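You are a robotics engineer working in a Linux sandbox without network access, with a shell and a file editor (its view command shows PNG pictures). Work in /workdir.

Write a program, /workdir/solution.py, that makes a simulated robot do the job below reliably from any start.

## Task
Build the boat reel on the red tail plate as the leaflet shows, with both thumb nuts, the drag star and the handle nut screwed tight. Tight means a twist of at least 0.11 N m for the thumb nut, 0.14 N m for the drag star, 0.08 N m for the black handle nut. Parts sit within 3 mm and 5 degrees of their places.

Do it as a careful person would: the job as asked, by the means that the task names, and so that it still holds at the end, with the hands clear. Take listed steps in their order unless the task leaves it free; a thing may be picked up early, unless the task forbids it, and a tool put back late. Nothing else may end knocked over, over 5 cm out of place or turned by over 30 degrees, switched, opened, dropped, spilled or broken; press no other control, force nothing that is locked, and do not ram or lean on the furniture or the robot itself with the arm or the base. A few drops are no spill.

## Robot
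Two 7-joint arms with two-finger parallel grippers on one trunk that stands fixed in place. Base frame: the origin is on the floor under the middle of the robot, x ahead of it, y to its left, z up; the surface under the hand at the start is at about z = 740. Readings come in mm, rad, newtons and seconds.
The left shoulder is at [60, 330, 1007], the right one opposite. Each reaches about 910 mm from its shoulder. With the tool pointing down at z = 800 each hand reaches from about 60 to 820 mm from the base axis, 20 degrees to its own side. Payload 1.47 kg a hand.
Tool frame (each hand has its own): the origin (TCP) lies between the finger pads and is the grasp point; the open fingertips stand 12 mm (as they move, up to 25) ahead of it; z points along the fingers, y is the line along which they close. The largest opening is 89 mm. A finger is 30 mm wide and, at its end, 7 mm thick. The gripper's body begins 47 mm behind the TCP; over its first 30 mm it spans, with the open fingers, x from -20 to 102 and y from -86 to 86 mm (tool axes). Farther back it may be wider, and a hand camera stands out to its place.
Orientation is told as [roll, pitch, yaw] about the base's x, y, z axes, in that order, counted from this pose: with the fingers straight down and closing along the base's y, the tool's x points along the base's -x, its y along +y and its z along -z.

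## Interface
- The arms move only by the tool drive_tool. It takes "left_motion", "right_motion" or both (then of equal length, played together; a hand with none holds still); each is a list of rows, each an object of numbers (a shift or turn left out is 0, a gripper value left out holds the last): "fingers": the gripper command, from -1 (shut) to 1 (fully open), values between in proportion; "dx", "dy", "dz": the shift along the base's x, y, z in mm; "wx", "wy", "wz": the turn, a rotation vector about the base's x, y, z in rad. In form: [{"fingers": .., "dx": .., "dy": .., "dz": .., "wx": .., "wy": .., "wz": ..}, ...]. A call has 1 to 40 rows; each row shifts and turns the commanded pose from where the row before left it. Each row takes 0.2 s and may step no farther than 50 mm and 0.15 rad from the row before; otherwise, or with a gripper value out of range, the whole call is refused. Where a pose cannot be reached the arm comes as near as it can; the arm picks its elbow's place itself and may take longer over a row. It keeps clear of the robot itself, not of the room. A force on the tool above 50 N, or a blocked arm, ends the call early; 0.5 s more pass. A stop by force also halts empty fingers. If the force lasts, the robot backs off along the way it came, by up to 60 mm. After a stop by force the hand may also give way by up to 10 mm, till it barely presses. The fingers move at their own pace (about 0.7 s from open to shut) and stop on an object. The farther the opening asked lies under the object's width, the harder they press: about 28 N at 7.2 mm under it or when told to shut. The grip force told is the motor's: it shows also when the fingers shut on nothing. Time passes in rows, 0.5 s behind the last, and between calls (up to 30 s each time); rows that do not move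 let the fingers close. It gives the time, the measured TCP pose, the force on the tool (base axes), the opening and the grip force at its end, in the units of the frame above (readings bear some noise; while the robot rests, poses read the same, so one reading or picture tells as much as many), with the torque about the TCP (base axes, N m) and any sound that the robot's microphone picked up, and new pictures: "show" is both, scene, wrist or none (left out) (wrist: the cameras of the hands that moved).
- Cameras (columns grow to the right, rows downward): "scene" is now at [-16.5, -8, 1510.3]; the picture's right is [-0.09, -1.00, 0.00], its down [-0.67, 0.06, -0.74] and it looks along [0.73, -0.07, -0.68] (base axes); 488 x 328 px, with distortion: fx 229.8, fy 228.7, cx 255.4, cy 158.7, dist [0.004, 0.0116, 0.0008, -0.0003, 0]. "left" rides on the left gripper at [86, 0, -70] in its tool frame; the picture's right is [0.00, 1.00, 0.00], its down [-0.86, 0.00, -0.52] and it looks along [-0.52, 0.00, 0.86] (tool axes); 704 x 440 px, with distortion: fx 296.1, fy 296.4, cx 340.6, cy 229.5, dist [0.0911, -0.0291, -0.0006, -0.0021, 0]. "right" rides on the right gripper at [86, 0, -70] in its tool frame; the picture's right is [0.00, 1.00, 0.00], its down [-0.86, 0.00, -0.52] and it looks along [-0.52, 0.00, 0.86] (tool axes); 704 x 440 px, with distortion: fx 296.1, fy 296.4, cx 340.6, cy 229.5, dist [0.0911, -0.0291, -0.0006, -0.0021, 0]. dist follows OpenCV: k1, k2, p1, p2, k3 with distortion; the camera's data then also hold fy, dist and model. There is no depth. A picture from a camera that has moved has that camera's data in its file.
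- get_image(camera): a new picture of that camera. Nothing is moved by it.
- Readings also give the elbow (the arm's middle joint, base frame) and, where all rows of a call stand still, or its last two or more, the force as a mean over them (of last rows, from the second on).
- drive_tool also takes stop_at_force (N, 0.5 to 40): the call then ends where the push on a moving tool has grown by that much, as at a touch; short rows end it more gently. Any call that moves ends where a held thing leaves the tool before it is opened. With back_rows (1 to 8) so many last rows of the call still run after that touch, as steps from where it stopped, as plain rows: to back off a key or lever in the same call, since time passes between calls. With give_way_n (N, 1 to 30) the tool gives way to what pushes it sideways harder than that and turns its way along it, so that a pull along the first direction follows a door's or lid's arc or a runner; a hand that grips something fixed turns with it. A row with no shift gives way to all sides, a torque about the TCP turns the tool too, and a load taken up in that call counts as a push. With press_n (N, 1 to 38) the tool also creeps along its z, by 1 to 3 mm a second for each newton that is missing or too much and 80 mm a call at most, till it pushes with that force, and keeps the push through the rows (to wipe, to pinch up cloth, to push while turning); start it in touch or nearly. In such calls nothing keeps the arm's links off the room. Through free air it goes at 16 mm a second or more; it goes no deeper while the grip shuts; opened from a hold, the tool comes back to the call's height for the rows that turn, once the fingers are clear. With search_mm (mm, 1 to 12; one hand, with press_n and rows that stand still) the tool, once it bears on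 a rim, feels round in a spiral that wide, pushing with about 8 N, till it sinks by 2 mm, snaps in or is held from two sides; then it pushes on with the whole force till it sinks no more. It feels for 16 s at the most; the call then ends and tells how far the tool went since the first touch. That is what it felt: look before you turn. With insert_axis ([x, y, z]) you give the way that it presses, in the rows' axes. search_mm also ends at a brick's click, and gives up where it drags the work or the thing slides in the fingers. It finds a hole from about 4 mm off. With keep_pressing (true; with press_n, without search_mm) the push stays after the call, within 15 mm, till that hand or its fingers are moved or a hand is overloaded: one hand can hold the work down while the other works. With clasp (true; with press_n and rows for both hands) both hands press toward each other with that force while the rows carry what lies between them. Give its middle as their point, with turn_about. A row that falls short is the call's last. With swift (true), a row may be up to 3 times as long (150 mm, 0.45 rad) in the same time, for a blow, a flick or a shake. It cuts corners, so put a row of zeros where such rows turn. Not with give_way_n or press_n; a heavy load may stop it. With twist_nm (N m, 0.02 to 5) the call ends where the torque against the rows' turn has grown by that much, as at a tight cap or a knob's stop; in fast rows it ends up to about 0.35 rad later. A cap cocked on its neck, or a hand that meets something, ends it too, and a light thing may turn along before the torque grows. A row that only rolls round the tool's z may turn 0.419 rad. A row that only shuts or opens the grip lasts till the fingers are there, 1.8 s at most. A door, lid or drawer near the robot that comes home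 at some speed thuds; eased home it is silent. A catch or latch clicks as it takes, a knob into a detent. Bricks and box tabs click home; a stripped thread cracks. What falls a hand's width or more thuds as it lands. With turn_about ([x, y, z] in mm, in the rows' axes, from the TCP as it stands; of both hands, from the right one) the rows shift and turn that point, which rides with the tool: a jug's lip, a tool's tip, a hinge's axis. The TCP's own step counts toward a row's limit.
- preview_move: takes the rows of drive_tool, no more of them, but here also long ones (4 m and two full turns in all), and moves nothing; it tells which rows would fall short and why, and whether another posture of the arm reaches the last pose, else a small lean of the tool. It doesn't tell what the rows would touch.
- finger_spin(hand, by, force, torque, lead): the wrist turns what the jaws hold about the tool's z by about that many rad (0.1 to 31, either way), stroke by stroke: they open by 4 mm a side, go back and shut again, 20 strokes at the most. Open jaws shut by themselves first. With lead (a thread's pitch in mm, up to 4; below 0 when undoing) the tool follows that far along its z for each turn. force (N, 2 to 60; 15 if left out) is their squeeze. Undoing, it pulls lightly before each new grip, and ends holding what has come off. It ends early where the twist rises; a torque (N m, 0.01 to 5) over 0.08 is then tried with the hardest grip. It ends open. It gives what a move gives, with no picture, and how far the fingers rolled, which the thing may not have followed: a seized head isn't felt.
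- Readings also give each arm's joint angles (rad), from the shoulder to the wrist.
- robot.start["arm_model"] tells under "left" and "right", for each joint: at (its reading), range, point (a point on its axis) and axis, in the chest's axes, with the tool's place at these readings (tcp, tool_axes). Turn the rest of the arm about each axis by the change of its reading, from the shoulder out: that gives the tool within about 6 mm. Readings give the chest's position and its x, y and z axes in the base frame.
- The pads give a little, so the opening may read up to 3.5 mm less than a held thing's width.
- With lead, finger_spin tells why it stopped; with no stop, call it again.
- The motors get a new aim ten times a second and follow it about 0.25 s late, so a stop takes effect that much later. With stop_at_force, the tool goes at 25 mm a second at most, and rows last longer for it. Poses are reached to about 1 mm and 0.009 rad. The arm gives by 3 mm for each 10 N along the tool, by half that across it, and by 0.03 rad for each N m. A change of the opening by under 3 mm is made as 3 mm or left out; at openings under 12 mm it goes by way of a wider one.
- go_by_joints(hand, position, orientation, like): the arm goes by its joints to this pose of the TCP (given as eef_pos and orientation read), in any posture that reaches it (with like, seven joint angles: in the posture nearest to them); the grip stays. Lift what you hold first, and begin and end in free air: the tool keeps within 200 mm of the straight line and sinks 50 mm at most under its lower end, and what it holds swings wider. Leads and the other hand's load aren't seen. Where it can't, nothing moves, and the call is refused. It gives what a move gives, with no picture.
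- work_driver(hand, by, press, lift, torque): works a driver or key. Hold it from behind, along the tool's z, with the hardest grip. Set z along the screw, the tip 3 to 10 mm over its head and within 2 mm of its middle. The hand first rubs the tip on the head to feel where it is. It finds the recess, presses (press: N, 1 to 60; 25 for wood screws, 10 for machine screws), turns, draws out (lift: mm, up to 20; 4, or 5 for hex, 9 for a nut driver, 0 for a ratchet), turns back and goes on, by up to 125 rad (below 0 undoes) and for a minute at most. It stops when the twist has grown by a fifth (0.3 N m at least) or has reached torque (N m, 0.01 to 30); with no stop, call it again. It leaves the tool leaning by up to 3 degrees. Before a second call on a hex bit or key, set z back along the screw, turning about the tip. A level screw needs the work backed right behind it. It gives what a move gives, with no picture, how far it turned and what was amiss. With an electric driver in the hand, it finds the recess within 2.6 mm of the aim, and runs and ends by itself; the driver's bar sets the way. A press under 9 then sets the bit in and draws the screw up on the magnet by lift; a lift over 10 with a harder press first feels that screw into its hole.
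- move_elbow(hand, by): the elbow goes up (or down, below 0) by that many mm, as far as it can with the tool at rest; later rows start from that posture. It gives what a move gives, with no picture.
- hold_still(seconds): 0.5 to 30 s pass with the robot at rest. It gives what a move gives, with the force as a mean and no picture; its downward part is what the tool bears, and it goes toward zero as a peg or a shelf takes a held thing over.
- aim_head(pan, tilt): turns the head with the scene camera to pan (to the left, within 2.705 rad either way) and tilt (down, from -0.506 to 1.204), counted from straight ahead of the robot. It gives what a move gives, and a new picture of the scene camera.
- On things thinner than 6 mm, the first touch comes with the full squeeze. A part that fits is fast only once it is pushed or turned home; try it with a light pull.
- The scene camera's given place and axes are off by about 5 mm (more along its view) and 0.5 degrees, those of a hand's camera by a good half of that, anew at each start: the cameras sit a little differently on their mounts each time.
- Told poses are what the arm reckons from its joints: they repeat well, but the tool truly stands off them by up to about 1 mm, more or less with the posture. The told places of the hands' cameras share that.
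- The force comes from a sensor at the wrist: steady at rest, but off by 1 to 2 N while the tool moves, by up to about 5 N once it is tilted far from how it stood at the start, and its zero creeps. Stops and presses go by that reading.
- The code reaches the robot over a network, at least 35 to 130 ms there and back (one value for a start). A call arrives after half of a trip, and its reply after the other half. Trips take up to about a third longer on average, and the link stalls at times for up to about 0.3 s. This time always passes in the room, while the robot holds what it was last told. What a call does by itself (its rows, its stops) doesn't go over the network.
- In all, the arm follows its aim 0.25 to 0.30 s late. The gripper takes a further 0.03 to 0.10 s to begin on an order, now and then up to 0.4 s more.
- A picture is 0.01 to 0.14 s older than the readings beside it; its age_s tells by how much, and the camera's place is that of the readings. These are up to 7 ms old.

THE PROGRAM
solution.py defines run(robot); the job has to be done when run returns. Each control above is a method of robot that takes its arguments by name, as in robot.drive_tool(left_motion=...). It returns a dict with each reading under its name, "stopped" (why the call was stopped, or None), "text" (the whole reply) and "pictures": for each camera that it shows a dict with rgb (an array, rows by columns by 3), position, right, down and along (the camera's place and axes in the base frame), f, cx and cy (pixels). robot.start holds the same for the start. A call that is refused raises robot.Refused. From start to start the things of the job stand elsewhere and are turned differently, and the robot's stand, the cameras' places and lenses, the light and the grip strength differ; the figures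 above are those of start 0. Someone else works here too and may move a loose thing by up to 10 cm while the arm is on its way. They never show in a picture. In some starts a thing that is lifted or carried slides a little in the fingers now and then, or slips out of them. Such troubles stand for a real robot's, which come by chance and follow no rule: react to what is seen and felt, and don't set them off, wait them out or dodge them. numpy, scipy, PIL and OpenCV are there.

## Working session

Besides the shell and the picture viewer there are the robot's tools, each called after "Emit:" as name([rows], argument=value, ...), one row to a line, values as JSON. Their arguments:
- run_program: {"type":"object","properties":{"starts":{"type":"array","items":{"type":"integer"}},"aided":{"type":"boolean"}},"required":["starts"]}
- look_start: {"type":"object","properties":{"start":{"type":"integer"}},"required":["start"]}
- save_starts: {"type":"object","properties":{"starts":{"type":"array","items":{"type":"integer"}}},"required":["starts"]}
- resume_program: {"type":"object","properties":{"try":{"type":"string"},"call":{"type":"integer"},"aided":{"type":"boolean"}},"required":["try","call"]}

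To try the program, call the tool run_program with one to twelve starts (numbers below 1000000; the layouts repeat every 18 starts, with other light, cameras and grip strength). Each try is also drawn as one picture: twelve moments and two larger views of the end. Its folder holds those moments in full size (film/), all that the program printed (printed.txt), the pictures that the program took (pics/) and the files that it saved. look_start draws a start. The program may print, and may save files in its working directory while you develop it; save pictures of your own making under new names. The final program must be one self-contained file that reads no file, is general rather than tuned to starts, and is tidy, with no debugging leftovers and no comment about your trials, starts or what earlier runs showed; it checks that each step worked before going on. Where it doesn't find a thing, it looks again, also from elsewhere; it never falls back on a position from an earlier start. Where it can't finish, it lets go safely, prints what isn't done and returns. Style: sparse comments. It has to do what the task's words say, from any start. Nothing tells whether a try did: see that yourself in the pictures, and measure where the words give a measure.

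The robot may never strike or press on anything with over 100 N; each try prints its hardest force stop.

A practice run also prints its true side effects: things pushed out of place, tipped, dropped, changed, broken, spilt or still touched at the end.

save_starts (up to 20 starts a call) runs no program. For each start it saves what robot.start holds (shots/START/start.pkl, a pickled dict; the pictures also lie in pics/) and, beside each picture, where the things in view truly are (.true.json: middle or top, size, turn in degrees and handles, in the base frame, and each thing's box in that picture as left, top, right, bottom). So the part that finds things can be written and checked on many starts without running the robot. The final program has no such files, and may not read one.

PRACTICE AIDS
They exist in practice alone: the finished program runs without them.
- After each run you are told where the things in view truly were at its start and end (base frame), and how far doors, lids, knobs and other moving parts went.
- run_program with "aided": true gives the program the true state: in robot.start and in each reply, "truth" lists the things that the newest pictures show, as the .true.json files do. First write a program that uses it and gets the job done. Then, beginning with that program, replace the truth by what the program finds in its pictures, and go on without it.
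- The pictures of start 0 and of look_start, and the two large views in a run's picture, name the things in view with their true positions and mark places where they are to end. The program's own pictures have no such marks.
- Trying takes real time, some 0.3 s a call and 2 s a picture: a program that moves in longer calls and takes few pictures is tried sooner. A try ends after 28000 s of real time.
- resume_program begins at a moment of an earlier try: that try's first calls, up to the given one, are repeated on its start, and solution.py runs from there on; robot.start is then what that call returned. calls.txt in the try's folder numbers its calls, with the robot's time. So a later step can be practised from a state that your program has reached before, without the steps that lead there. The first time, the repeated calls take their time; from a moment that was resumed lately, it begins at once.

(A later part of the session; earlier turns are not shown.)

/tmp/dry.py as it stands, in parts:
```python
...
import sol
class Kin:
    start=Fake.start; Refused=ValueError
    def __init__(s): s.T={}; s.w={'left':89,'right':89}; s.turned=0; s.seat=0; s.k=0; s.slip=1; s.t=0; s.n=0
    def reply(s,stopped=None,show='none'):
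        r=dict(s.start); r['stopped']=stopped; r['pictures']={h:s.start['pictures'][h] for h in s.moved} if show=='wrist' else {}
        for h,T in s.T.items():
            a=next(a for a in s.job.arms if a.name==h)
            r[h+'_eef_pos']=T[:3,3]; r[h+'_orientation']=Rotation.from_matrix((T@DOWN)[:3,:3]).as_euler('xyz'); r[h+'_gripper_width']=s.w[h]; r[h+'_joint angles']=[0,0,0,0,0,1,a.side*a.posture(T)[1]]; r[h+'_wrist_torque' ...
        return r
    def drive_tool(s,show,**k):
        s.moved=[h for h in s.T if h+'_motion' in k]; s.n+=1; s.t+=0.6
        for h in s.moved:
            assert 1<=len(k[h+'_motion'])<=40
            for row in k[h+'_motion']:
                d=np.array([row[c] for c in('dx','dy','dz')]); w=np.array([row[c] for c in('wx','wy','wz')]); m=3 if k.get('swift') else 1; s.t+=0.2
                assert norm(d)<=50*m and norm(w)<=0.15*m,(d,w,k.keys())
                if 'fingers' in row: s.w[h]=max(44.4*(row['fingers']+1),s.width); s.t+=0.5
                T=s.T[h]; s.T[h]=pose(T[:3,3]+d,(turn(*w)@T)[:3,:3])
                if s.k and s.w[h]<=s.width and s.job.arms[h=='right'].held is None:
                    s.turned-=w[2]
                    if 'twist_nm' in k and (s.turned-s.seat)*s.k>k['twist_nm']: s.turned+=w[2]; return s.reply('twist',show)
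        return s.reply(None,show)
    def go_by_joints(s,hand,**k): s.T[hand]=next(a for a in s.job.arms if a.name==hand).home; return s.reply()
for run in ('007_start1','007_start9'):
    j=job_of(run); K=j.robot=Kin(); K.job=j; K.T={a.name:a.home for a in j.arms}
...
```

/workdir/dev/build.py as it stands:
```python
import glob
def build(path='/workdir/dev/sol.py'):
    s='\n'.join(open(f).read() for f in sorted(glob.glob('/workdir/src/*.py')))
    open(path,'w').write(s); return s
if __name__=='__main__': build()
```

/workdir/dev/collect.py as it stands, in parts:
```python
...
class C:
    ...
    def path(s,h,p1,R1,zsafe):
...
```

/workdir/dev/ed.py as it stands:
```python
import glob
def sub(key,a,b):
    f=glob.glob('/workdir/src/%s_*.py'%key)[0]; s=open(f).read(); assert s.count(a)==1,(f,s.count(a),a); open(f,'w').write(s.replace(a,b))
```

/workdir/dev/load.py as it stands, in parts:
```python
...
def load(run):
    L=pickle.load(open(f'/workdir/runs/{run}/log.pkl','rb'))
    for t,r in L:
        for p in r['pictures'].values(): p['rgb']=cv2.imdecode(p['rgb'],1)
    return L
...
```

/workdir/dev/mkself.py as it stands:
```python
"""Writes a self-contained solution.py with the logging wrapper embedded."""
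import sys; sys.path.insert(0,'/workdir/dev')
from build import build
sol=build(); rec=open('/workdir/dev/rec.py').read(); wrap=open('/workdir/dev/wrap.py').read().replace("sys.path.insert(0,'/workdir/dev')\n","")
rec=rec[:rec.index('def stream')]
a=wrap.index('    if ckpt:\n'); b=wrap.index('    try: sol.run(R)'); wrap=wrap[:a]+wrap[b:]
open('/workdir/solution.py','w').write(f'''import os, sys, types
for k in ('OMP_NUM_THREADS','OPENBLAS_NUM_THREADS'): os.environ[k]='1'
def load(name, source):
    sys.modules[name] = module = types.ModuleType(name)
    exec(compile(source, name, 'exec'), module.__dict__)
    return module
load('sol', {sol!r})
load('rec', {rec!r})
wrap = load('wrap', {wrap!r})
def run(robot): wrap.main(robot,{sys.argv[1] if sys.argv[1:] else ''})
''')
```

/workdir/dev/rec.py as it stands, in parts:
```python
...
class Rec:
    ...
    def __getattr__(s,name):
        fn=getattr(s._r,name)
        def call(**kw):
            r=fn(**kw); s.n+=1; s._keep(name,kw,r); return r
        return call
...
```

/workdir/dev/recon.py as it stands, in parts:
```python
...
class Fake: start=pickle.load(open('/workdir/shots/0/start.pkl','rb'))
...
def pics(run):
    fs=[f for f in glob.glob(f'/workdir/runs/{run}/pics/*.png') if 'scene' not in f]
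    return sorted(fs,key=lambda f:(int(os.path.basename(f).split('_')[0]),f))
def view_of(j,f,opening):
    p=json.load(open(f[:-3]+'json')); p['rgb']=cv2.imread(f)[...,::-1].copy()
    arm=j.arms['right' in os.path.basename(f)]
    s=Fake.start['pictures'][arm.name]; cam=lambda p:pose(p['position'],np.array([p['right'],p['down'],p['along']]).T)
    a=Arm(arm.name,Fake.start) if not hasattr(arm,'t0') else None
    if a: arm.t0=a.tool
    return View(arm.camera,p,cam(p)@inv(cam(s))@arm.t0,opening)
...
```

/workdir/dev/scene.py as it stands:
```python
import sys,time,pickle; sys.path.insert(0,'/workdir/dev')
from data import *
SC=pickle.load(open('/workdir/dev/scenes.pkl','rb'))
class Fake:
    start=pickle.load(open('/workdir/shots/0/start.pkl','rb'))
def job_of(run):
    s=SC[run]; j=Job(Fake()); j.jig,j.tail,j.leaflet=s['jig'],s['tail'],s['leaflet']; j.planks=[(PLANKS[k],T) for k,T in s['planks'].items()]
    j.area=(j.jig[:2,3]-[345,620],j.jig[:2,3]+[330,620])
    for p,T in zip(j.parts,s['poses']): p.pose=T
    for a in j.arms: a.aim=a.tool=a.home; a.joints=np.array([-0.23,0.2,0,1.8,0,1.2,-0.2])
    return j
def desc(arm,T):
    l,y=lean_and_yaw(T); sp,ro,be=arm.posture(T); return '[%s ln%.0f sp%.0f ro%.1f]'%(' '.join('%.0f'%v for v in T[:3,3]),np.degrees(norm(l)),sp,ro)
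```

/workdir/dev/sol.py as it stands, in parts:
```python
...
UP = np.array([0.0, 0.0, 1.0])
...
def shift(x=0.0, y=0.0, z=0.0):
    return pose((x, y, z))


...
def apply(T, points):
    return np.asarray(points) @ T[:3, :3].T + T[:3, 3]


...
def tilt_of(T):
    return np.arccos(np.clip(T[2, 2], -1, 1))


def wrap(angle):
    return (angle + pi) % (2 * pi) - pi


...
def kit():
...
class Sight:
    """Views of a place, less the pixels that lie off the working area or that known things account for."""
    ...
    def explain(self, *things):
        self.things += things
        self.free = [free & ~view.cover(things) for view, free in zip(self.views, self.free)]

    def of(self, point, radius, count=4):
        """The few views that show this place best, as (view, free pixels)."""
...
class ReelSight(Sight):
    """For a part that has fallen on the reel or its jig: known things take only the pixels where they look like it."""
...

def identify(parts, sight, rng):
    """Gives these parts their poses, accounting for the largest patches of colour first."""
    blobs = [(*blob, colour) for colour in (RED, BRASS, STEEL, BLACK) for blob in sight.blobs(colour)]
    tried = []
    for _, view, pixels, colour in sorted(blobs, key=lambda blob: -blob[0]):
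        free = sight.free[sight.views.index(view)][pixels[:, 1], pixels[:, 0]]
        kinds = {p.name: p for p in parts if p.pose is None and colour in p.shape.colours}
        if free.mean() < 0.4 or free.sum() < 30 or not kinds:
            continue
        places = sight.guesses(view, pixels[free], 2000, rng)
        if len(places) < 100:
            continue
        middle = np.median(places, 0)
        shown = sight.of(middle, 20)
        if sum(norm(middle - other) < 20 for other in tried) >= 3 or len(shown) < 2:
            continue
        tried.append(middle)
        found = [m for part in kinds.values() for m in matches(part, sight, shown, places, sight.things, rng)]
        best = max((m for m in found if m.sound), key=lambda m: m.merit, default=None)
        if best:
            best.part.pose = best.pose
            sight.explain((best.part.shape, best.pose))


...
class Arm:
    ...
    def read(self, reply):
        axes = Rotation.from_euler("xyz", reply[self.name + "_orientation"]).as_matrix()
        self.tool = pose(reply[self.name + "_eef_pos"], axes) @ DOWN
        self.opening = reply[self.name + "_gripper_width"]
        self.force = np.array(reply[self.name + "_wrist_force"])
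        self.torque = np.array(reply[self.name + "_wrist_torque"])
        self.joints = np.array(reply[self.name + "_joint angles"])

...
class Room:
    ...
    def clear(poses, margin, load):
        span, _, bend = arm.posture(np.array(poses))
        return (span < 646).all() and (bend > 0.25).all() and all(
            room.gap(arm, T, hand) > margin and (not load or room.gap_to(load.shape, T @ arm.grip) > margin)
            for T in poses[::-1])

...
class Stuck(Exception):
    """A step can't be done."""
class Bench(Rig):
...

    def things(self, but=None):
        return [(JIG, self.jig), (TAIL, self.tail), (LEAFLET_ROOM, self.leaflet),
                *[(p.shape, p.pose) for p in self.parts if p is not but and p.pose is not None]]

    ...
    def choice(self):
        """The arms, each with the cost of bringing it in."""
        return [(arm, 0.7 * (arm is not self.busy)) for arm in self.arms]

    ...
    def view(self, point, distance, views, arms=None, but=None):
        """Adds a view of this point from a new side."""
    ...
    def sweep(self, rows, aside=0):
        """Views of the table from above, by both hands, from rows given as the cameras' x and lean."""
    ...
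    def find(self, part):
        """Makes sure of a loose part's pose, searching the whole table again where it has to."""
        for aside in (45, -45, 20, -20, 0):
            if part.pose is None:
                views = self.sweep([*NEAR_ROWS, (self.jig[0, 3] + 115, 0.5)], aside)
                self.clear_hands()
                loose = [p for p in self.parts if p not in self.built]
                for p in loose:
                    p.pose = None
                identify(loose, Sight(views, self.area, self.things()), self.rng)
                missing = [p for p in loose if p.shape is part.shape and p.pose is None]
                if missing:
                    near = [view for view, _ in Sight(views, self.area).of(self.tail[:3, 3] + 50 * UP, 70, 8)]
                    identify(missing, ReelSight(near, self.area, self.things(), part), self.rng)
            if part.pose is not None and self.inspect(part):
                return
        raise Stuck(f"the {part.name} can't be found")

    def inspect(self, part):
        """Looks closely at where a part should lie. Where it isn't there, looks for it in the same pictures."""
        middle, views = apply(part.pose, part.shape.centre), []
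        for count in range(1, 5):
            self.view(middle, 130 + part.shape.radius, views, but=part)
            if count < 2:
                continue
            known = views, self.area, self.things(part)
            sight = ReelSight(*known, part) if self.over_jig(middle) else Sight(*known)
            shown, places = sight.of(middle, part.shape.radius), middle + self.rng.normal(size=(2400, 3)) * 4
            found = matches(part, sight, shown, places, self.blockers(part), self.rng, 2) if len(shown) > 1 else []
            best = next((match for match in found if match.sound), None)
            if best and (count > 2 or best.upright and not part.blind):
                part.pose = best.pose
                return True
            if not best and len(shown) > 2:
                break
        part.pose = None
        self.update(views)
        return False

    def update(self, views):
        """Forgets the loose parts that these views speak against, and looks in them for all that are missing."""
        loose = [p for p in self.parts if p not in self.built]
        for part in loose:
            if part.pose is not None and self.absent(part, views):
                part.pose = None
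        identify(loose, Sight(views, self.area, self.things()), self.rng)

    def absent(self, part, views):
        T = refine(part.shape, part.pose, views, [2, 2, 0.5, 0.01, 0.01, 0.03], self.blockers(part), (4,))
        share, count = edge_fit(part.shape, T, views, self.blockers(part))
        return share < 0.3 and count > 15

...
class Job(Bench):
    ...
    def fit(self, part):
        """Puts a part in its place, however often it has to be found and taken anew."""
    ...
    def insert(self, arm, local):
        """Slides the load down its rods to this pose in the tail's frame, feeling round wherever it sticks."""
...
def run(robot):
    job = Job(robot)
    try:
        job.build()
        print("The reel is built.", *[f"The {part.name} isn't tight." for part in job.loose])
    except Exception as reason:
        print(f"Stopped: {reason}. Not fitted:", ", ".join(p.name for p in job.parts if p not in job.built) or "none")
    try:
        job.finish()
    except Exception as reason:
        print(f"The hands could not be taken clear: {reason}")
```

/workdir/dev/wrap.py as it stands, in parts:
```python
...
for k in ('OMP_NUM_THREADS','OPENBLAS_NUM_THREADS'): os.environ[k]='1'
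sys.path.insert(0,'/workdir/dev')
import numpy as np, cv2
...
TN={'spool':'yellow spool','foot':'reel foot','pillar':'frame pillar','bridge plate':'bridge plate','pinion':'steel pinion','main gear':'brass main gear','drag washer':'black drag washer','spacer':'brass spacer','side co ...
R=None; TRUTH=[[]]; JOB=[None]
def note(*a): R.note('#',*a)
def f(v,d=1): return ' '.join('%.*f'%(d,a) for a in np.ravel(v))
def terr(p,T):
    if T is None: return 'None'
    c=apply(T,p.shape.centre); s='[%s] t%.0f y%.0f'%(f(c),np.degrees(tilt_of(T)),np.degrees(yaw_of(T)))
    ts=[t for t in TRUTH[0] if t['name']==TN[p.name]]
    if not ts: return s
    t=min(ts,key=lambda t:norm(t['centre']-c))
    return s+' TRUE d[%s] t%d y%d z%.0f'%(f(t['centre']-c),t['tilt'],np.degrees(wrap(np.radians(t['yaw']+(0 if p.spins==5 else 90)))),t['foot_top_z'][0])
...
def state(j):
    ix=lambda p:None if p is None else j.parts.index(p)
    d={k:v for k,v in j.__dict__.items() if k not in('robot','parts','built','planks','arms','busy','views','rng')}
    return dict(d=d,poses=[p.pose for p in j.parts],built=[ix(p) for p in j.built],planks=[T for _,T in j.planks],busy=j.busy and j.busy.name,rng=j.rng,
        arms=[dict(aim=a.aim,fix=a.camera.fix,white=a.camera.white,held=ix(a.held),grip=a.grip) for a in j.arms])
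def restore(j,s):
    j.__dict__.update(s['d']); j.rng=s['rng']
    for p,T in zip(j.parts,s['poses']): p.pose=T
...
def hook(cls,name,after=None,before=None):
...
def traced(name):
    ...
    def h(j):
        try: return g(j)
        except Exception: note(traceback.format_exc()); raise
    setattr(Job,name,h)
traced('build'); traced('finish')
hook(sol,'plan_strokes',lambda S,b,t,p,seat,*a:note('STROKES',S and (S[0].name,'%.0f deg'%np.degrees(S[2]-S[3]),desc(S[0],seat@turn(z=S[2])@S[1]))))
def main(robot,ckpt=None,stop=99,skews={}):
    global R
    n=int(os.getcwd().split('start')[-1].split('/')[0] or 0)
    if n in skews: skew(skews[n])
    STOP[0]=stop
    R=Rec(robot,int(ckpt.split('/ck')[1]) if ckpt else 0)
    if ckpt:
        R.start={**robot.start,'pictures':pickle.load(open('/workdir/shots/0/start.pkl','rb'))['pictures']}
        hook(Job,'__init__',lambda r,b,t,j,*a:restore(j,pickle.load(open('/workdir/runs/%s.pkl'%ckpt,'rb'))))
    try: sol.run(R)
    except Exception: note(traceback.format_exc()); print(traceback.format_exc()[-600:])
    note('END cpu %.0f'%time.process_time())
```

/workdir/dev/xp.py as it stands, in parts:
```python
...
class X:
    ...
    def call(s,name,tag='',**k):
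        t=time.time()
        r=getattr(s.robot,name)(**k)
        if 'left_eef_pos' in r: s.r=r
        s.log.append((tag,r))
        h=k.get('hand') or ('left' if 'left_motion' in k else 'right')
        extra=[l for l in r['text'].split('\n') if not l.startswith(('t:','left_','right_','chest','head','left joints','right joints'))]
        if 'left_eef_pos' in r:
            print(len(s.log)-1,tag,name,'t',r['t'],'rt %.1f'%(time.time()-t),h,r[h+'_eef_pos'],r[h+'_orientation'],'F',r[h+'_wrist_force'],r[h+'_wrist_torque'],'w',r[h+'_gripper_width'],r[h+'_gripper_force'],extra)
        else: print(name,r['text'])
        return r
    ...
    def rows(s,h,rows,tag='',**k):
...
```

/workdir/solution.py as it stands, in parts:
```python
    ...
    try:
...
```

```bash
cd /workdir; python3 - <<'E'
s=open('dev/wrap.py').read()
s=s.replace("def main(robot,ckpt=None,stop=99,skews={}):","""def induce(seed,count,minutes):
    rng=np.random.default_rng(seed); t0=time.time(); todo=set(int(k) for k in (seed[1]*4+np.array([0,2,5,7,10,13])[:count])%15); pend=[]; lost=[None,None]
    note('WILL DROP',sorted(todo))
    def before(j,a,L):
        i=j.parts.index(a.held)
        if time.time()-t0>minutes*60: raise Stuck('dev time')
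        if i in todo:
            todo.discard(i); lo,hi=[(4,25),(25,75),(75,300)][rng.choice(3,p=[.35,.4,.25])]; pend[:]=[a,rng.uniform(lo,hi)]
    hook(Job,'insert',before=before)
    plain=R.__getattr__('drive_tool')
    def drive_tool(**k):
        if not pend or not k.get('swift') or pend[0].name+'_motion' not in k:
            r=plain(**k)
        else:
            a,dist=pend; pend.clear(); key=a.name+'_motion'; rows=k[key]
            d=np.array([[r['dx'],r['dy']] for r in rows]); rest=norm(d[::-1].cumsum(0)[::-1],axis=1); dist=min(dist,0.9*rest[0])
            i=int(np.flatnonzero(rest>dist)[-1]); nxt=rest[i+1] if i+1<len(rest) else 0; u=(rest[i]-dist)/(rest[i]-nxt)
            k[key]=rows[:i]+[{c:v*u for c,v in rows[i].items()},{'fingers':min((a.held.width+7)/44.4-1,1)}]; k['show']='none'
            note('INDUCED DROP',a.held.name,'%.0f mm before'%dist); plain(**k); lost[:]=a.held,None
            r=dict(plain(**{key:[{'fingers':-1}]})); r['stopped']='induced'
        if lost[0] and r.get('pictures'):
            now=[(t['centre'],t['tilt']) for t in r.get('truth',[]) if t['name']==TN[lost[0].name]]
            if now and str(now)!=lost[1] and not any(a.held for a in JOB[0].arms) and lost[0] not in JOB[0].built: lost[1]=str(now); note('LIES',lost[0].name,now)
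        return r
    R.drive_tool=drive_tool
hook(Job,'__init__',lambda r,b,t,j,*a:JOB.__setitem__(0,j))
def main(robot,ckpt=None,stop=99,skews={},drops={}):""")
s=s.replace("    if ckpt:\n","    if n in drops: induce([n,drops[n]],6,115)\n    if ckpt:\n")
open('dev/wrap.py','w').write(s)
E
grep -n "getcwd" dev/wrap.py; grep -h "CRANK\|WILL" runs/019_start19/log.txt | head -3; python3 - <<'E'
import numpy as np
from collections import Counter
print(Counter(int(k) for i in range(10) for k in (i*4+np.array([0,2,5,7,10,13]))%15))
E
```

```text
121:    n=int(os.getcwd().split('start')[-1].split('/')[0] or 0)
# CRANK 106.2 5s [591.4 -82.2 874.3] t0 y106 TRUE d[1.6 -0.8 1.7] t1 y107 z858 [588.4 -48.4 751.5] y-0.1 TRUE 589 -50 y1 z752
# CRANK 89.8 5s [587.8 -83.3 874.3] t0 y90 TRUE d[1.2 -0.7 1.7] t1 y90 z858 [587.9 -49.0 751.6] y-0.2 TRUE 589 -50 y0 z752
# CRANK 52.9 6s [581.5 -80.3 874.3] t0 y53 TRUE d[1.5 -1.7 1.7] t1 y53 z858 [588.4 -48.4 751.6] y-0.3 TRUE 589 -50 y0 z752
Counter({0: 5, 7: 5, 4: 5, 11: 5, 2: 4, 10: 4, 13: 4, 6: 4, 14: 4, 8: 4, 3: 4, 5: 3, 9: 3, 12: 3, 1: 3})
```

```bash
cd /workdir; python3 - <<'E'
s=open('dev/wrap.py').read()
s=s.replace("""        except Exception: note(traceback.format_exc()); raise
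""","""        except Exception as e:
            note(traceback.format_exc()); pickle.dump(state(j),open('ck%d.pkl'%R.n,'wb'))
            if 'be found' in str(e) and j.planks:
                views=[]; note('EXTRA VIEWS')
                for k in range(6): j.view(apply(j.tail,(0,0,50)),160,views)
            raise
""")
open('dev/wrap.py','w').write(s)
E
mkdir -p /tmp/t_start90; cat > /tmp/ind.py <<'E'
import sys,time,os; sys.path.insert(0,'/workdir/dev')
os.chdir('/tmp/t_start90')
from scene import *
import wrap as W, sol
from rec import Rec
src=open('/tmp/dry.py').read(); exec(src[src.index('class Kin'):src.index('for run in')].replace("row[c]","row.get(c,0)").replace("r=dict(s.start);","r=dict(s.start); r['truth']=[];"))
K=Kin(); W.R=R=Rec(K,0); R._keep=lambda *a:None
j=job_of('007_start1'); j.robot=R; K.job=j; K.T={a.name:a.home for a in j.arms}
print(W.JOB[0] is j)
W.induce([90,0],6,115)
j.refit_reel=lambda *a:None; j.refit_grip=lambda *a:None
P0={p:p.pose for p in j.parts}
j.find=lambda p:setattr(p,'pose',P0[p]); j.height_on_rod=lambda p,h:(setattr(p,'pose',j.tail@p.seat),0)[1]
sol.refine=lambda s,T,*a,**k:T; sol.edge_fit=lambda *a:(1,99)
dt=K.drive_tool
def d(show='none',**k):
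    rows=k.get('left_motion') or k['right_motion']; w=K.width
    if rows==[{'fingers':-1}]: K.width=0
    r=dt(show,**k); K.width=w
    if rows==[{'fingers':-1}]: print('dropped at',K.T[K.moved[0]][:3,3].round(), j.tail[:3,3].round())
    return r
K.drive_tool=d
for p in j.parts[:1]+j.parts[2:6]:
    K.width=p.width; j.fit(p); print(p.name,'ok')
E
python3 /tmp/ind.py; grep "INDUCED\|WILL\|hook err" /tmp/t_start90/log.txt
```

```text
True
# WILL DROP [0, 2, 5, 7, 10, 13]Traceback (most recent call last):
  File "/tmp/ind.py", line 24, in <module>
    K.width=p.width; j.fit(p); print(p.name,'ok')
                     ~~~~~^^^
  File "/workdir/dev/wrap.py", line 40, in h
    b=before(*a,**k) if before else None; t=time.process_time()
      ~~~~~~^^^^^^^^
  File "/workdir/dev/wrap.py", line 48, in ck
    R.tag=p.name.replace(' ','_'); pickle.dump(state(j),open('ck%d.pkl'%R.n,'wb')); note('FIT',p.name,'call',R.n)
                                   ~~~~~~~~~~~^^^^^^^^^^^^^^^^^^^^^^^^^^^^^^^^^^^^
_pickle.PicklingError: Can't pickle <function <lambda> at 0x7f12148889a0>: attribute lookup <lambda> on __main__ failed
```

```bash
cd /workdir; sed -i 's/^W.induce/W.state=lambda j:0\nW.induce/' /tmp/ind.py; python3 /tmp/ind.py; echo; grep "INDUCED\|WILL\|hook err" /tmp/t_start90/log.txt
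```

```text
True

# WILL DROP [0, 2, 5, 7, 10, 13]
# INDUCED DROP spool 59 mm beforeTraceback (most recent call last):
  File "/tmp/ind.py", line 25, in <module>
    K.width=p.width; j.fit(p); print(p.name,'ok')
                     ~~~~~^^^
  File "/workdir/dev/wrap.py", line 41, in h
    r=g(*a,**k)
  File "/workdir/dev/sol.py", line 1504, in fit
    height = self.deliver(part, plan)
  File "/workdir/dev/sol.py", line 1514, in deliver
    if self.insert(arm, inv(self.tail) @ plan.goal):
       ~~~~~~~~~~~^^^^^^^^^^^^^^^^^^^^^^^^^^^^^^^^^
  File "/workdir/dev/wrap.py", line 41, in h
    r=g(*a,**k)
  File "/workdir/dev/wrap.py", line 41, in h
    r=g(*a,**k)
  File "/workdir/dev/sol.py", line 1626, in insert
    if not self.go(arm, tool(tip + 8, (0, 0)), look=True):
           ~~~~~~~^^^^^^^^^^^^^^^^^^^^^^^^^^^^^^^^^^^^^^^
  File "/workdir/dev/wrap.py", line 41, in h
    r=g(*a,**k)
  File "/workdir/dev/sol.py", line 1290, in go
    if path and self.fly({arm: path}, opening, look):
                ~~~~~~~~^^^^^^^^^^^^^^^^^^^^^^^^^^^^
  File "/workdir/dev/sol.py", line 949, in fly
    if not self.drive({arm: path + path[-1:] for arm, path in paths.items()}, opening, look, swift=True):
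           ~~~~~~~~~~^^^^^^^^^^^^^^^^^^^^^^^^^^^^^^^^^^^^^^^^^^^^^^^^^^^^^^^^^^^^^^^^^^^^^^^^^^^^^^^^^^^
  File "/workdir/dev/sol.py", line 940, in drive
    self.take(self.robot.drive_tool(show="wrist" if look and last == length else "none", **options))
              ~~~~~~~~~~~~~~~~~~~~~^^^^^^^^^^^^^^^^^^^^^^^^^^^^^^^^^^^^^^^^^^^^^^^^^^^^^^^^^^^^^^^^
  File "/workdir/dev/wrap.py", line 117, in drive_tool
    r=dict(plain(**{key:[{'fingers':-1}]})); r['stopped']='induced'
           ~~~~~^^^^^^^^^^^^^^^^^^^^^^^^^^
  File "/workdir/dev/rec.py", line 20, in call
    r=fn(**kw); s.n+=1; s._keep(name,kw,r); return r
TypeError: Kin.drive_tool() missing 1 required positional argument: 'show'
```

```bash
cd /workdir; python3 - <<'E'
s=open('/tmp/ind.py').read()
s=s.replace("W.induce([90,0],6,115)\n","").replace("K.drive_tool=d\n","K.drive_tool=d\nW.induce([90,0],6,115)\n")
open('/tmp/ind.py','w').write(s)
E
python3 /tmp/ind.py; echo; grep "INDUCED\|WILL\|hook err" /tmp/t_start90/log.txt
```

```text
True
dropped at [610.  -3. 911.] [590. -50. 752.]
spool ok
dropped at [611. -13. 899.] [590. -50. 752.]
pillar ok
pillar ok
bridge plate ok
dropped at [561. -38. 902.] [590. -50. 752.]
pinion ok

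# WILL DROP [0, 2, 5, 7, 10, 13]
# INDUCED DROP spool 59 mm before
# INDUCED DROP pillar 46 mm before
# INDUCED DROP pinion 31 mm before
```

```bash
cd /workdir; python3 - <<'E'
import sys; sys.path.insert(0,'dev')
from ed import sub
sub('g',"""                loose = [p for p in self.parts if p not in self.built]
                for p in loose:
                    p.pose = None
                identify(loose, Sight(views, self.area, self.things()), self.rng)
                missing = [p for p in loose if p.shape is part.shape and p.pose is None]
                if missing:
                    near = [view for view, _ in Sight(views, self.area).of(self.tail[:3, 3] + 50 * UP, 70, 8)]
                    identify(missing, ReelSight(near, self.area, self.things(), part), self.rng)
""","""                for other in self.unbuilt():
                    other.pose = None
                self.update(views, part)
""")
sub('g',"""        part.pose = None
        self.update(views)
        return False

    def update(self, views):
        \"\"\"Forgets the loose parts that these views speak against, and looks in them for all that are missing.\"\"\"
        loose = [p for p in self.parts if p not in self.built]
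        for part in loose:
            if part.pose is not None and self.absent(part, views):
                part.pose = None
        identify(loose, Sight(views, self.area, self.things()), self.rng)
""","""        self.update(views, part)
        return False

    def update(self, views, lost):
        \"\"\"Forgets the loose parts that these views speak against, and looks in them for all that are missing.\"\"\"
        for part in self.unbuilt():
            if part is lost or part.pose is not None and self.absent(part, views):
                part.pose = None
        identify(self.unbuilt(), Sight(views, self.area, self.things()), self.rng)
        missing = [p for p in self.unbuilt() if p.shape is lost.shape and p.pose is None]
        near = [view for view, _ in Sight(views, self.area).of(self.tail[:3, 3] + 50 * UP, 70, 8)]
        if missing and len(near) > 1:
            identify(missing, ReelSight(near, self.area, self.things(), lost), self.rng)
""")
sub('g',"""    def things(self, but=None):""","""    def unbuilt(self):
        return [p for p in self.parts if p not in self.built]

    def things(self, but=None):""")
sub('h',"""        part.pose = None
        self.update(views)
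        return None""","""        self.update(views, part)
        return None""")
sub('h',"""", ".join(p.name for p in job.parts if p not in job.built) or "none")""","""", ".join(p.name for p in job.unbuilt()) or "none")""")
E
python3 dev/build.py; ls runs/026_start76 | head -40; cat > /tmp/fp.py <<'E'
import sys; sys.path.insert(0,'/workdir/dev')
from recon import *
import time,sol
W.note=lambda *a:None
for run in sys.argv[1:]:
    cks=sorted(int(os.path.basename(f)[2:-4]) for f in glob.glob(f'/workdir/runs/{run}/ck*.pkl'))
    fs=pics(run)[2:]
    for label,ck,files in (('bare',cks[0],fs[24:28]),('full',cks[-1],fs[-2:])):
        j=Job(Fake()); W.restore(j,pickle.load(open(f'/workdir/runs/{run}/ck{ck}.pkl','rb')))
        if label=='full':
            for p in j.parts:
                if p not in j.built: p.pose=j.tail@p.seat
        views=[view_of(j,f,89) for f in files]; out=[]; t=time.time()
        for k in ([0,1,2] if label=='bare' else [10,12,13,14]):
            part=kit()[k]
            identify([part],ReelSight(views,j.area,j.things(),part),j.rng)
            if part.pose is not None: out.append((part.name,W.f(apply(inv(j.tail)@part.pose,part.shape.centre),0),'t%.0f'%np.degrees(tilt_of(part.pose))))
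        print(run,label,out,'%.0fs'%(time.time()-t),flush=True)
E
(python3 /tmp/fp.py 026_start76 026_start78 026_start80 026_start81 026_start82 > /tmp/fp1.txt 2>&1 &  python3 /tmp/fp.py 026_start83 026_start84 026_start85 026_start87 026_start88 > /tmp/fp2.txt 2>&1; wait); cat /tmp/fp1.txt /tmp/fp2.txt
```

```text
calls.txt
ck113.pkl
ck128.pkl
ck145.pkl
ck159.pkl
ck175.pkl
ck192.pkl
ck25.pkl
ck323.pkl
ck39.pkl
ck528.pkl
ck589.pkl
ck625.pkl
ck68.pkl
ck83.pkl
ck97.pkl
film
film.png
log.pkl
log.txt
pics
printed.txt
solution.py
026_start76 bare [] 6s
026_start76 full [] 5s
026_start78 bare [] 7s
026_start78 full [('handle nut', '22 46 52', 't149')] 6s
026_start80 bare [] 10s
026_start80 full [('handle nut', '-5 -36 112', 't17')] 5s
026_start81 bare [] 11s
026_start81 full [('drag star', '2 -7 96', 't73'), ('crank', '1 -59 59', 't79'), ('handle nut', '-4 -9 109', 't68')] 5s
026_start82 bare [] 10s
026_start82 full [] 8s
026_start83 bare [] 8s
026_start83 full [('handle nut', '18 50 54', 't78')] 5s
026_start84 bare [] 8s
026_start84 full [('handle nut', '3 -37 112', 't41')] 3s
026_start85 bare [] 8s
026_start85 full [('crank', '-2 -44 90', 't58')] 6s
026_start87 bare [] 14s
026_start87 full [('handle nut', '-3 -37 113', 't76')] 8s
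026_start88 bare [] 8s
026_start88 full [('handle nut', '-4 -72 9', 't27')] 6s
```

```bash
cd /workdir; cat > /tmp/fp2.py <<'E'
import sys; sys.path.insert(0,'/workdir/dev')
from recon import *
import time,sol
W.note=lambda *a:None
m0=sol.matches
def m(*a,**k):
    r=m0(*a,**k); print('      try',len(a[2]),[(W.f(apply(inv(j.tail),x.middle),0),'f%.2f e%.2f n%.0f m%.1f t%d'%(x.fill,x.edges,x.seen,x.merit,np.degrees(tilt_of(x.pose)))) for x in r[:1]]); return r
sol.matches=m
j=Job(Fake()); W.restore(j,pickle.load(open('/workdir/runs/027_start95/ck617.pkl','rb'))); j.parts[-1].pose=None
for run,a,b in (('029_start95',4,40),('028_start95',5,12)):
    fs=pics(run); print([os.path.basename(f) for f in fs[a:b]])
def go(label,views,ks):
    for k in ks:
        part=kit()[k]; print(label,part.name)
        sight=ReelSight(views,j.area,j.things(),part); sight.explain=lambda *a:None
        class P(Part):
            pose=property(lambda s:None,lambda s,v:None)
        part.__class__=P
        identify([part],sight,j.rng)
fs=pics('029_start95'); num=lambda f:int(os.path.basename(f)[:3])
print([num(f) for f in fs])
E
python3 /tmp/fp2.py
```

```text
['683_left.png', '683_right.png', '684_left.png', '684_right.png', '685_left.png', '685_right.png', '686_left.png', '686_right.png', '687_left.png', '687_right.png', '688_left.png', '688_right.png', '689_left.png', '689_right.png', '690_left.png', '690_right.png', '691_left.png', '691_right.png', '692_left.png', '692_right.png', '693_left.png', '693_right.png', '696_left.png', '699_right.png', '700_right.png', '702_left.png', '707_left.png', '711_left.png', '712_left.png', '713_left.png', '715_right.png', '716_right.png', '721_right.png', '726_right.png', '727_right.png', '728_right.png']
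['683_right.png', '684_right.png', '686_left.png', '687_left.png', '688_left.png']
[679, 680, 682, 682, 683, 683, 684, 684, 685, 685, 686, 686, 687, 687, 688, 688, 689, 689, 690, 690, 691, 691, 692, 692, 693, 693, 696, 699, 700, 702, 707, 711, 712, 713, 715, 716, 721, 726, 727, 728, 729, 730, 735, 746, 799, 801]
```

```bash
cd /workdir; cat >> /tmp/fp2.py <<'E'
sel=lambda run,a,b,o=89:[view_of(j,f,o) for f in pics(run) if a<=num(f)<=b]
sw=sel('029_start95',682,693,13); near=[v for v,_ in Sight(sw,j.area).of(j.tail[:3,3]+50*UP,70,8)]
cl=sel('029_start95',696,700)
go('sweep(true at 17 24 89)',near,[14,10]); go('close',cl,[14]); go('both',cl+near,[14])
j.parts[-1].pose=shift(z=7)@j.tail@j.parts[-1].seat
cl=sel('028_start95',683,700); go('028 none',cl,[14,12,13,10])
E
python3 /tmp/fp2.py | tail -n +4
```

```text
sweep(true at 17 24 89) handle nut
      try 4 []
      try 4 [('10 -12 112', 'f0.03 e0.41 n131 m1.2 t45')]
      try 4 []
      try 4 [('9 -11 109', 'f-0.03 e0.43 n101 m0.4 t51')]
      try 4 [('10 -35 109', 'f-0.06 e0.47 n107 m0.4 t117')]
      try 4 [('9 -36 110', 'f-0.29 e0.40 n134 m0.4 t104')]
      try 4 [('19 28 92', 'f0.42 e0.53 n122 m5.5 t87')]
      try 4 [('19 28 93', 'f0.47 e0.51 n132 m5.6 t90')]
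      try 4 [('19 28 93', 'f0.49 e0.54 n139 m6.0 t94')]
      try 4 [('-9 -65 5', 'f0.20 e0.43 n63 m2.5 t41')]
      try 4 [('10 -11 109', 'f-0.03 e0.42 n122 m0.4 t34')]
      try 4 [('63 -59 6', 'f-0.22 e0.44 n94 m0.4 t99')]
      try 4 []
      try 4 []
      try 4 []
      try 4 []
      try 4 [('10 -36 109', 'f-0.28 e0.39 n143 m0.4 t115')]
      try 4 []
      try 4 []
      try 4 []
      try 4 [('64 24 6', 'f-0.45 e0.35 n82 m0.3 t85')]
      try 4 [('-61 -47 12', 'f0.03 e0.19 n51 m0.3 t53')]
      try 4 [('8 -11 111', 'f0.07 e0.47 n135 m1.9 t132')]
      try 4 []
      try 4 []
      try 4 []
      try 4 [('-61 -48 8', 'f0.05 e0.19 n52 m0.4 t50')]
      try 4 []
      try 4 [('-2 -43 88', 'f0.29 e0.37 n17 m3.4 t39')]
sweep(true at 17 24 89) thumb nut
      try 4 []
      try 4 []
      try 4 []
      try 4 []
      try 4 []
      try 4 []
close handle nut
      try 2 [('19 28 88', 'f0.44 e0.54 n74 m8.0 t0')]
      try 3 [('20 29 90', 'f0.45 e0.53 n121 m7.9 t0')]
      try 3 [('1 49 52', 'f0.68 e0.44 n26 m4.9 t33')]
      try 3 []
      try 3 []
      try 3 [('20 29 90', 'f0.43 e0.52 n120 m7.5 t0')]
      try 2 [('-26 21 75', 'f0.60 e0.38 n5 m3.3 t117')]
      try 2 []
      try 3 [('20 -8 95', 'f-0.03 e0.41 n30 m0.4 t85')]
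      try 3 []
      try 3 [('-41 39 17', 'f0.57 e0.36 n78 m3.2 t38')]
      try 3 [('-28 -47 11', 'f0.93 e0.17 n30 m1.0 t73')]
      try 3 [('25 -7 95', 'f-0.18 e0.47 n47 m0.6 t0')]
      try 3 []
      try 3 []
      try 3 []
      try 3 [('-43 48 5', 'f0.78 e0.17 n60 m1.4 t102')]
      try 3 [('-26 -51 7', 'f0.79 e0.19 n24 m1.4 t0')]
      try 3 [('-28 -50 7', 'f0.95 e0.18 n33 m1.2 t0')]
both handle nut
      try 4 [('16 28 88', 'f0.41 e0.45 n126 m4.6 t53')]
      try 4 [('-50 -47 9', 'f0.78 e0.14 n58 m0.9 t53')]
      try 4 [('20 28 90', 'f0.40 e0.54 n180 m7.5 t0')]
      try 4 []
      try 4 []
      try 4 []
      try 4 [('19 -21 88', 'f-0.02 e0.37 n33 m0.4 t159')]
      try 4 [('9 -11 109', 'f0.03 e0.39 n108 m1.0 t135')]
      try 4 [('0 -7 109', 'f-0.02 e0.38 n115 m0.3 t142')]
      try 4 []
      try 4 [('20 28 90', 'f0.40 e0.55 n179 m7.7 t0')]
      try 4 [('19 29 90', 'f0.47 e0.53 n152 m7.8 t0')]
      try 4 [('-10 -66 6', 'f0.39 e0.40 n57 m2.2 t70')]
      try 4 [('-5 -4 100', 'f-0.11 e0.43 n104 m0.5 t0')]
      try 4 []
      try 4 []
      try 4 [('-47 46 7', 'f0.12 e0.16 n51 m0.9 t0')]
      try 4 []
      try 4 []
      try 4 []
      try 4 []
      try 4 []
      try 4 [('-29 -45 12', 'f0.65 e0.18 n38 m1.4 t83')]
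      try 4 [('-29 -47 9', 'f-0.12 e0.16 n21 m0.2 t102')]
      try 4 []
      try 4 []
      try 4 [('-57 52 7', 'f0.67 e0.20 n83 m1.8 t0')]
      try 4 []
      try 4 [('-46 -48 12', 'f0.87 e0.16 n79 m1.1 t58')]
      try 4 []
      try 4 []
      try 4 []
      try 4 [('-26 -50 7', 'f0.74 e0.25 n52 m1.7 t0')]
      try 4 [('-59 48 7', 'f0.21 e0.22 n26 m1.5 t0')]
      try 4 []
      try 4 []
      try 4 []
      try 4 []
      try 4 [('-18 57 13', 'f0.03 e0.24 n48 m0.5 t94')]
      try 4 []
      try 4 []
028 none handle nut
      try 2 [('35 -2 99', 'f0.71 e0.40 n13 m2.9 t71')]
      try 3 [('11 -12 114', 'f0.33 e0.40 n68 m2.8 t23')]
      try 2 [('-8 -35 114', 'f0.07 e0.30 n45 m0.9 t69')]
      try 4 [('71 7 9', 'f0.06 e0.30 n81 m0.9 t54')]
      try 4 []
      try 3 [('27 -13 91', 'f-0.11 e0.50 n50 m0.6 t0')]
      try 3 []
      try 2 []
      try 4 [('26 -14 91', 'f-0.14 e0.41 n51 m0.4 t21')]
      try 4 []
      try 4 []
      try 4 []
      try 4 []
      try 4 [('37 53 7', 'f-0.83 e0.29 n146 m0.3 t34')]
      try 4 []
      try 4 []
      try 4 []
      try 4 []
      try 4 []
028 none drag star
      try 2 [('-10 -1 115', 'f0.48 e0.34 n157 m2.9 t65')]
      try 3 [('-11 -14 108', 'f0.31 e0.36 n257 m2.1 t20')]
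      try 2 [('36 -33 99', 'f0.20 e0.36 n227 m1.4 t81')]
028 none crank
      try 2 [('-32 2 100', 'f0.27 e0.28 n153 m2.7 t97')]
      try 3 [('8 -5 116', 'f0.29 e0.27 n206 m2.6 t0')]
      try 2 [('48 -49 120', 'f2.20 e0.28 n185 m1.7 t78')]
028 none thumb nut
      try 4 []
      try 4 [('22 -11 6', 'f0.05 e0.15 n1 m0.4 t45')]
      try 4 []
      try 4 []
      try 4 []
      try 4 []
      try 4 []
      try 4 []
      try 4 []
      try 4 []
      try 4 []
```

```bash
cd /workdir; python3 - <<'E'
import sys; sys.path.insert(0,'dev')
from ed import sub
sub('g',"""                self.update(views, part)
            if part.pose is not None and self.inspect(part):
                return
        raise Stuck(f"the {part.name} can't be found")
""","""                self.update(views, part)
                if part.pose is None:
                    self.search_reel(part, views)
            if part.pose is not None and self.inspect(part):
                return
        raise Stuck(f"the {part.name} can't be found")

    def search_reel(self, part, views):
        \"\"\"Looks on the reel and its jig for a part that isn't on the table: in these views, then from close by.\"\"\"
        middle = self.tail[:3, 3] + 50 * UP
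        views = [view for view, _ in Sight(views, self.area).of(middle, 70, 8)]
        for more in (0, 4):
            for _ in range(more):
                self.view(middle, 170, views)
            found = list(candidates([part], ReelSight(views, self.area, self.things(), part), self.rng))
            if found:
                part.pose = max(found, key=lambda match: match.merit).pose
                return
""")
sub('g',"""        missing = [p for p in self.unbuilt() if p.shape is lost.shape and p.pose is None]
        near = [view for view, _ in Sight(views, self.area).of(self.tail[:3, 3] + 50 * UP, 70, 8)]
        if missing and len(near) > 1:
            identify(missing, ReelSight(near, self.area, self.things(), lost), self.rng)
""","")
sub('d','''def identify(parts, sight, rng):
    """Gives these parts their poses, accounting for the largest patches of colour first."""
''','''def candidates(parts, sight, rng):
    """For each patch of colour, the largest first, the best match among those parts that have no pose yet."""
''')
sub('d',"""        best = max((m for m in found if m.sound), key=lambda m: m.merit, default=None)
        if best:
            best.part.pose = best.pose
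            sight.explain((best.part.shape, best.pose))
""","""        if any(m.sound for m in found):
            yield max((m for m in found if m.sound), key=lambda m: m.merit)


def identify(parts, sight, rng):
    \"\"\"Gives these parts their poses, as far as they can be seen.\"\"\"
    for match in candidates(parts, sight, rng):
        match.part.pose = match.pose
        sight.explain((match.part.shape, match.pose))
""")
E
python3 dev/build.py; cat > /tmp/fp3.py <<'E'
import sys; sys.path.insert(0,'/workdir/dev')
from recon import *
import time,sol
j=Job(Fake()); W.restore(j,pickle.load(open('/workdir/runs/027_start95/ck617.pkl','rb'))); p=j.parts[-1]; p.pose=None
num=lambda f:int(os.path.basename(f)[:3])
sel=lambda run,a,b,o=89:[view_of(j,f,o) for f in pics(run) if a<=num(f)<=b]
sw=sel('029_start95',682,693,13); cl=sel('029_start95',696,700)
j.sweep=lambda *a:sw; j.clear_hands=lambda:None
it=iter(cl*9); j.view=lambda pt,d,views,*a,**k:views.append(next(it))
t=time.time(); j.find(p); print(W.terr(p,p.pose),time.time()-t)
E
python3 /tmp/fp3.py
```

```text
# INSPECT 2s handle nut True [608.7 -20.5 841.8] t0 y101
[608.7 -20.5 841.8] t0 y101 24.735109090805054
```

```bash
cd /workdir; python3 /tmp/dry.py 2>&1 | tail -4; rm -rf dev/src_030; cp -r src dev/src_030; python3 dev/mkself.py "drops={90:0,95:1,97:2,112:3,122:4,117:5,110:6,119:7,124:8,121:9}"; tail -c 200 solution.py; python3 -c "
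import solution; print(solution.wrap.induce)"
```

```text
crank 0.6
crank 0.2
crank 0
[]
rmat_exc()); print(traceback.format_exc()[-600:])\n    note(\'END cpu %.0f\'%time.process_time())\n')
def run(robot): wrap.main(robot,drops={90:0,95:1,97:2,112:3,122:4,117:5,110:6,119:7,124:8,121:9})
<function induce at 0x7f088b2472e0>
```

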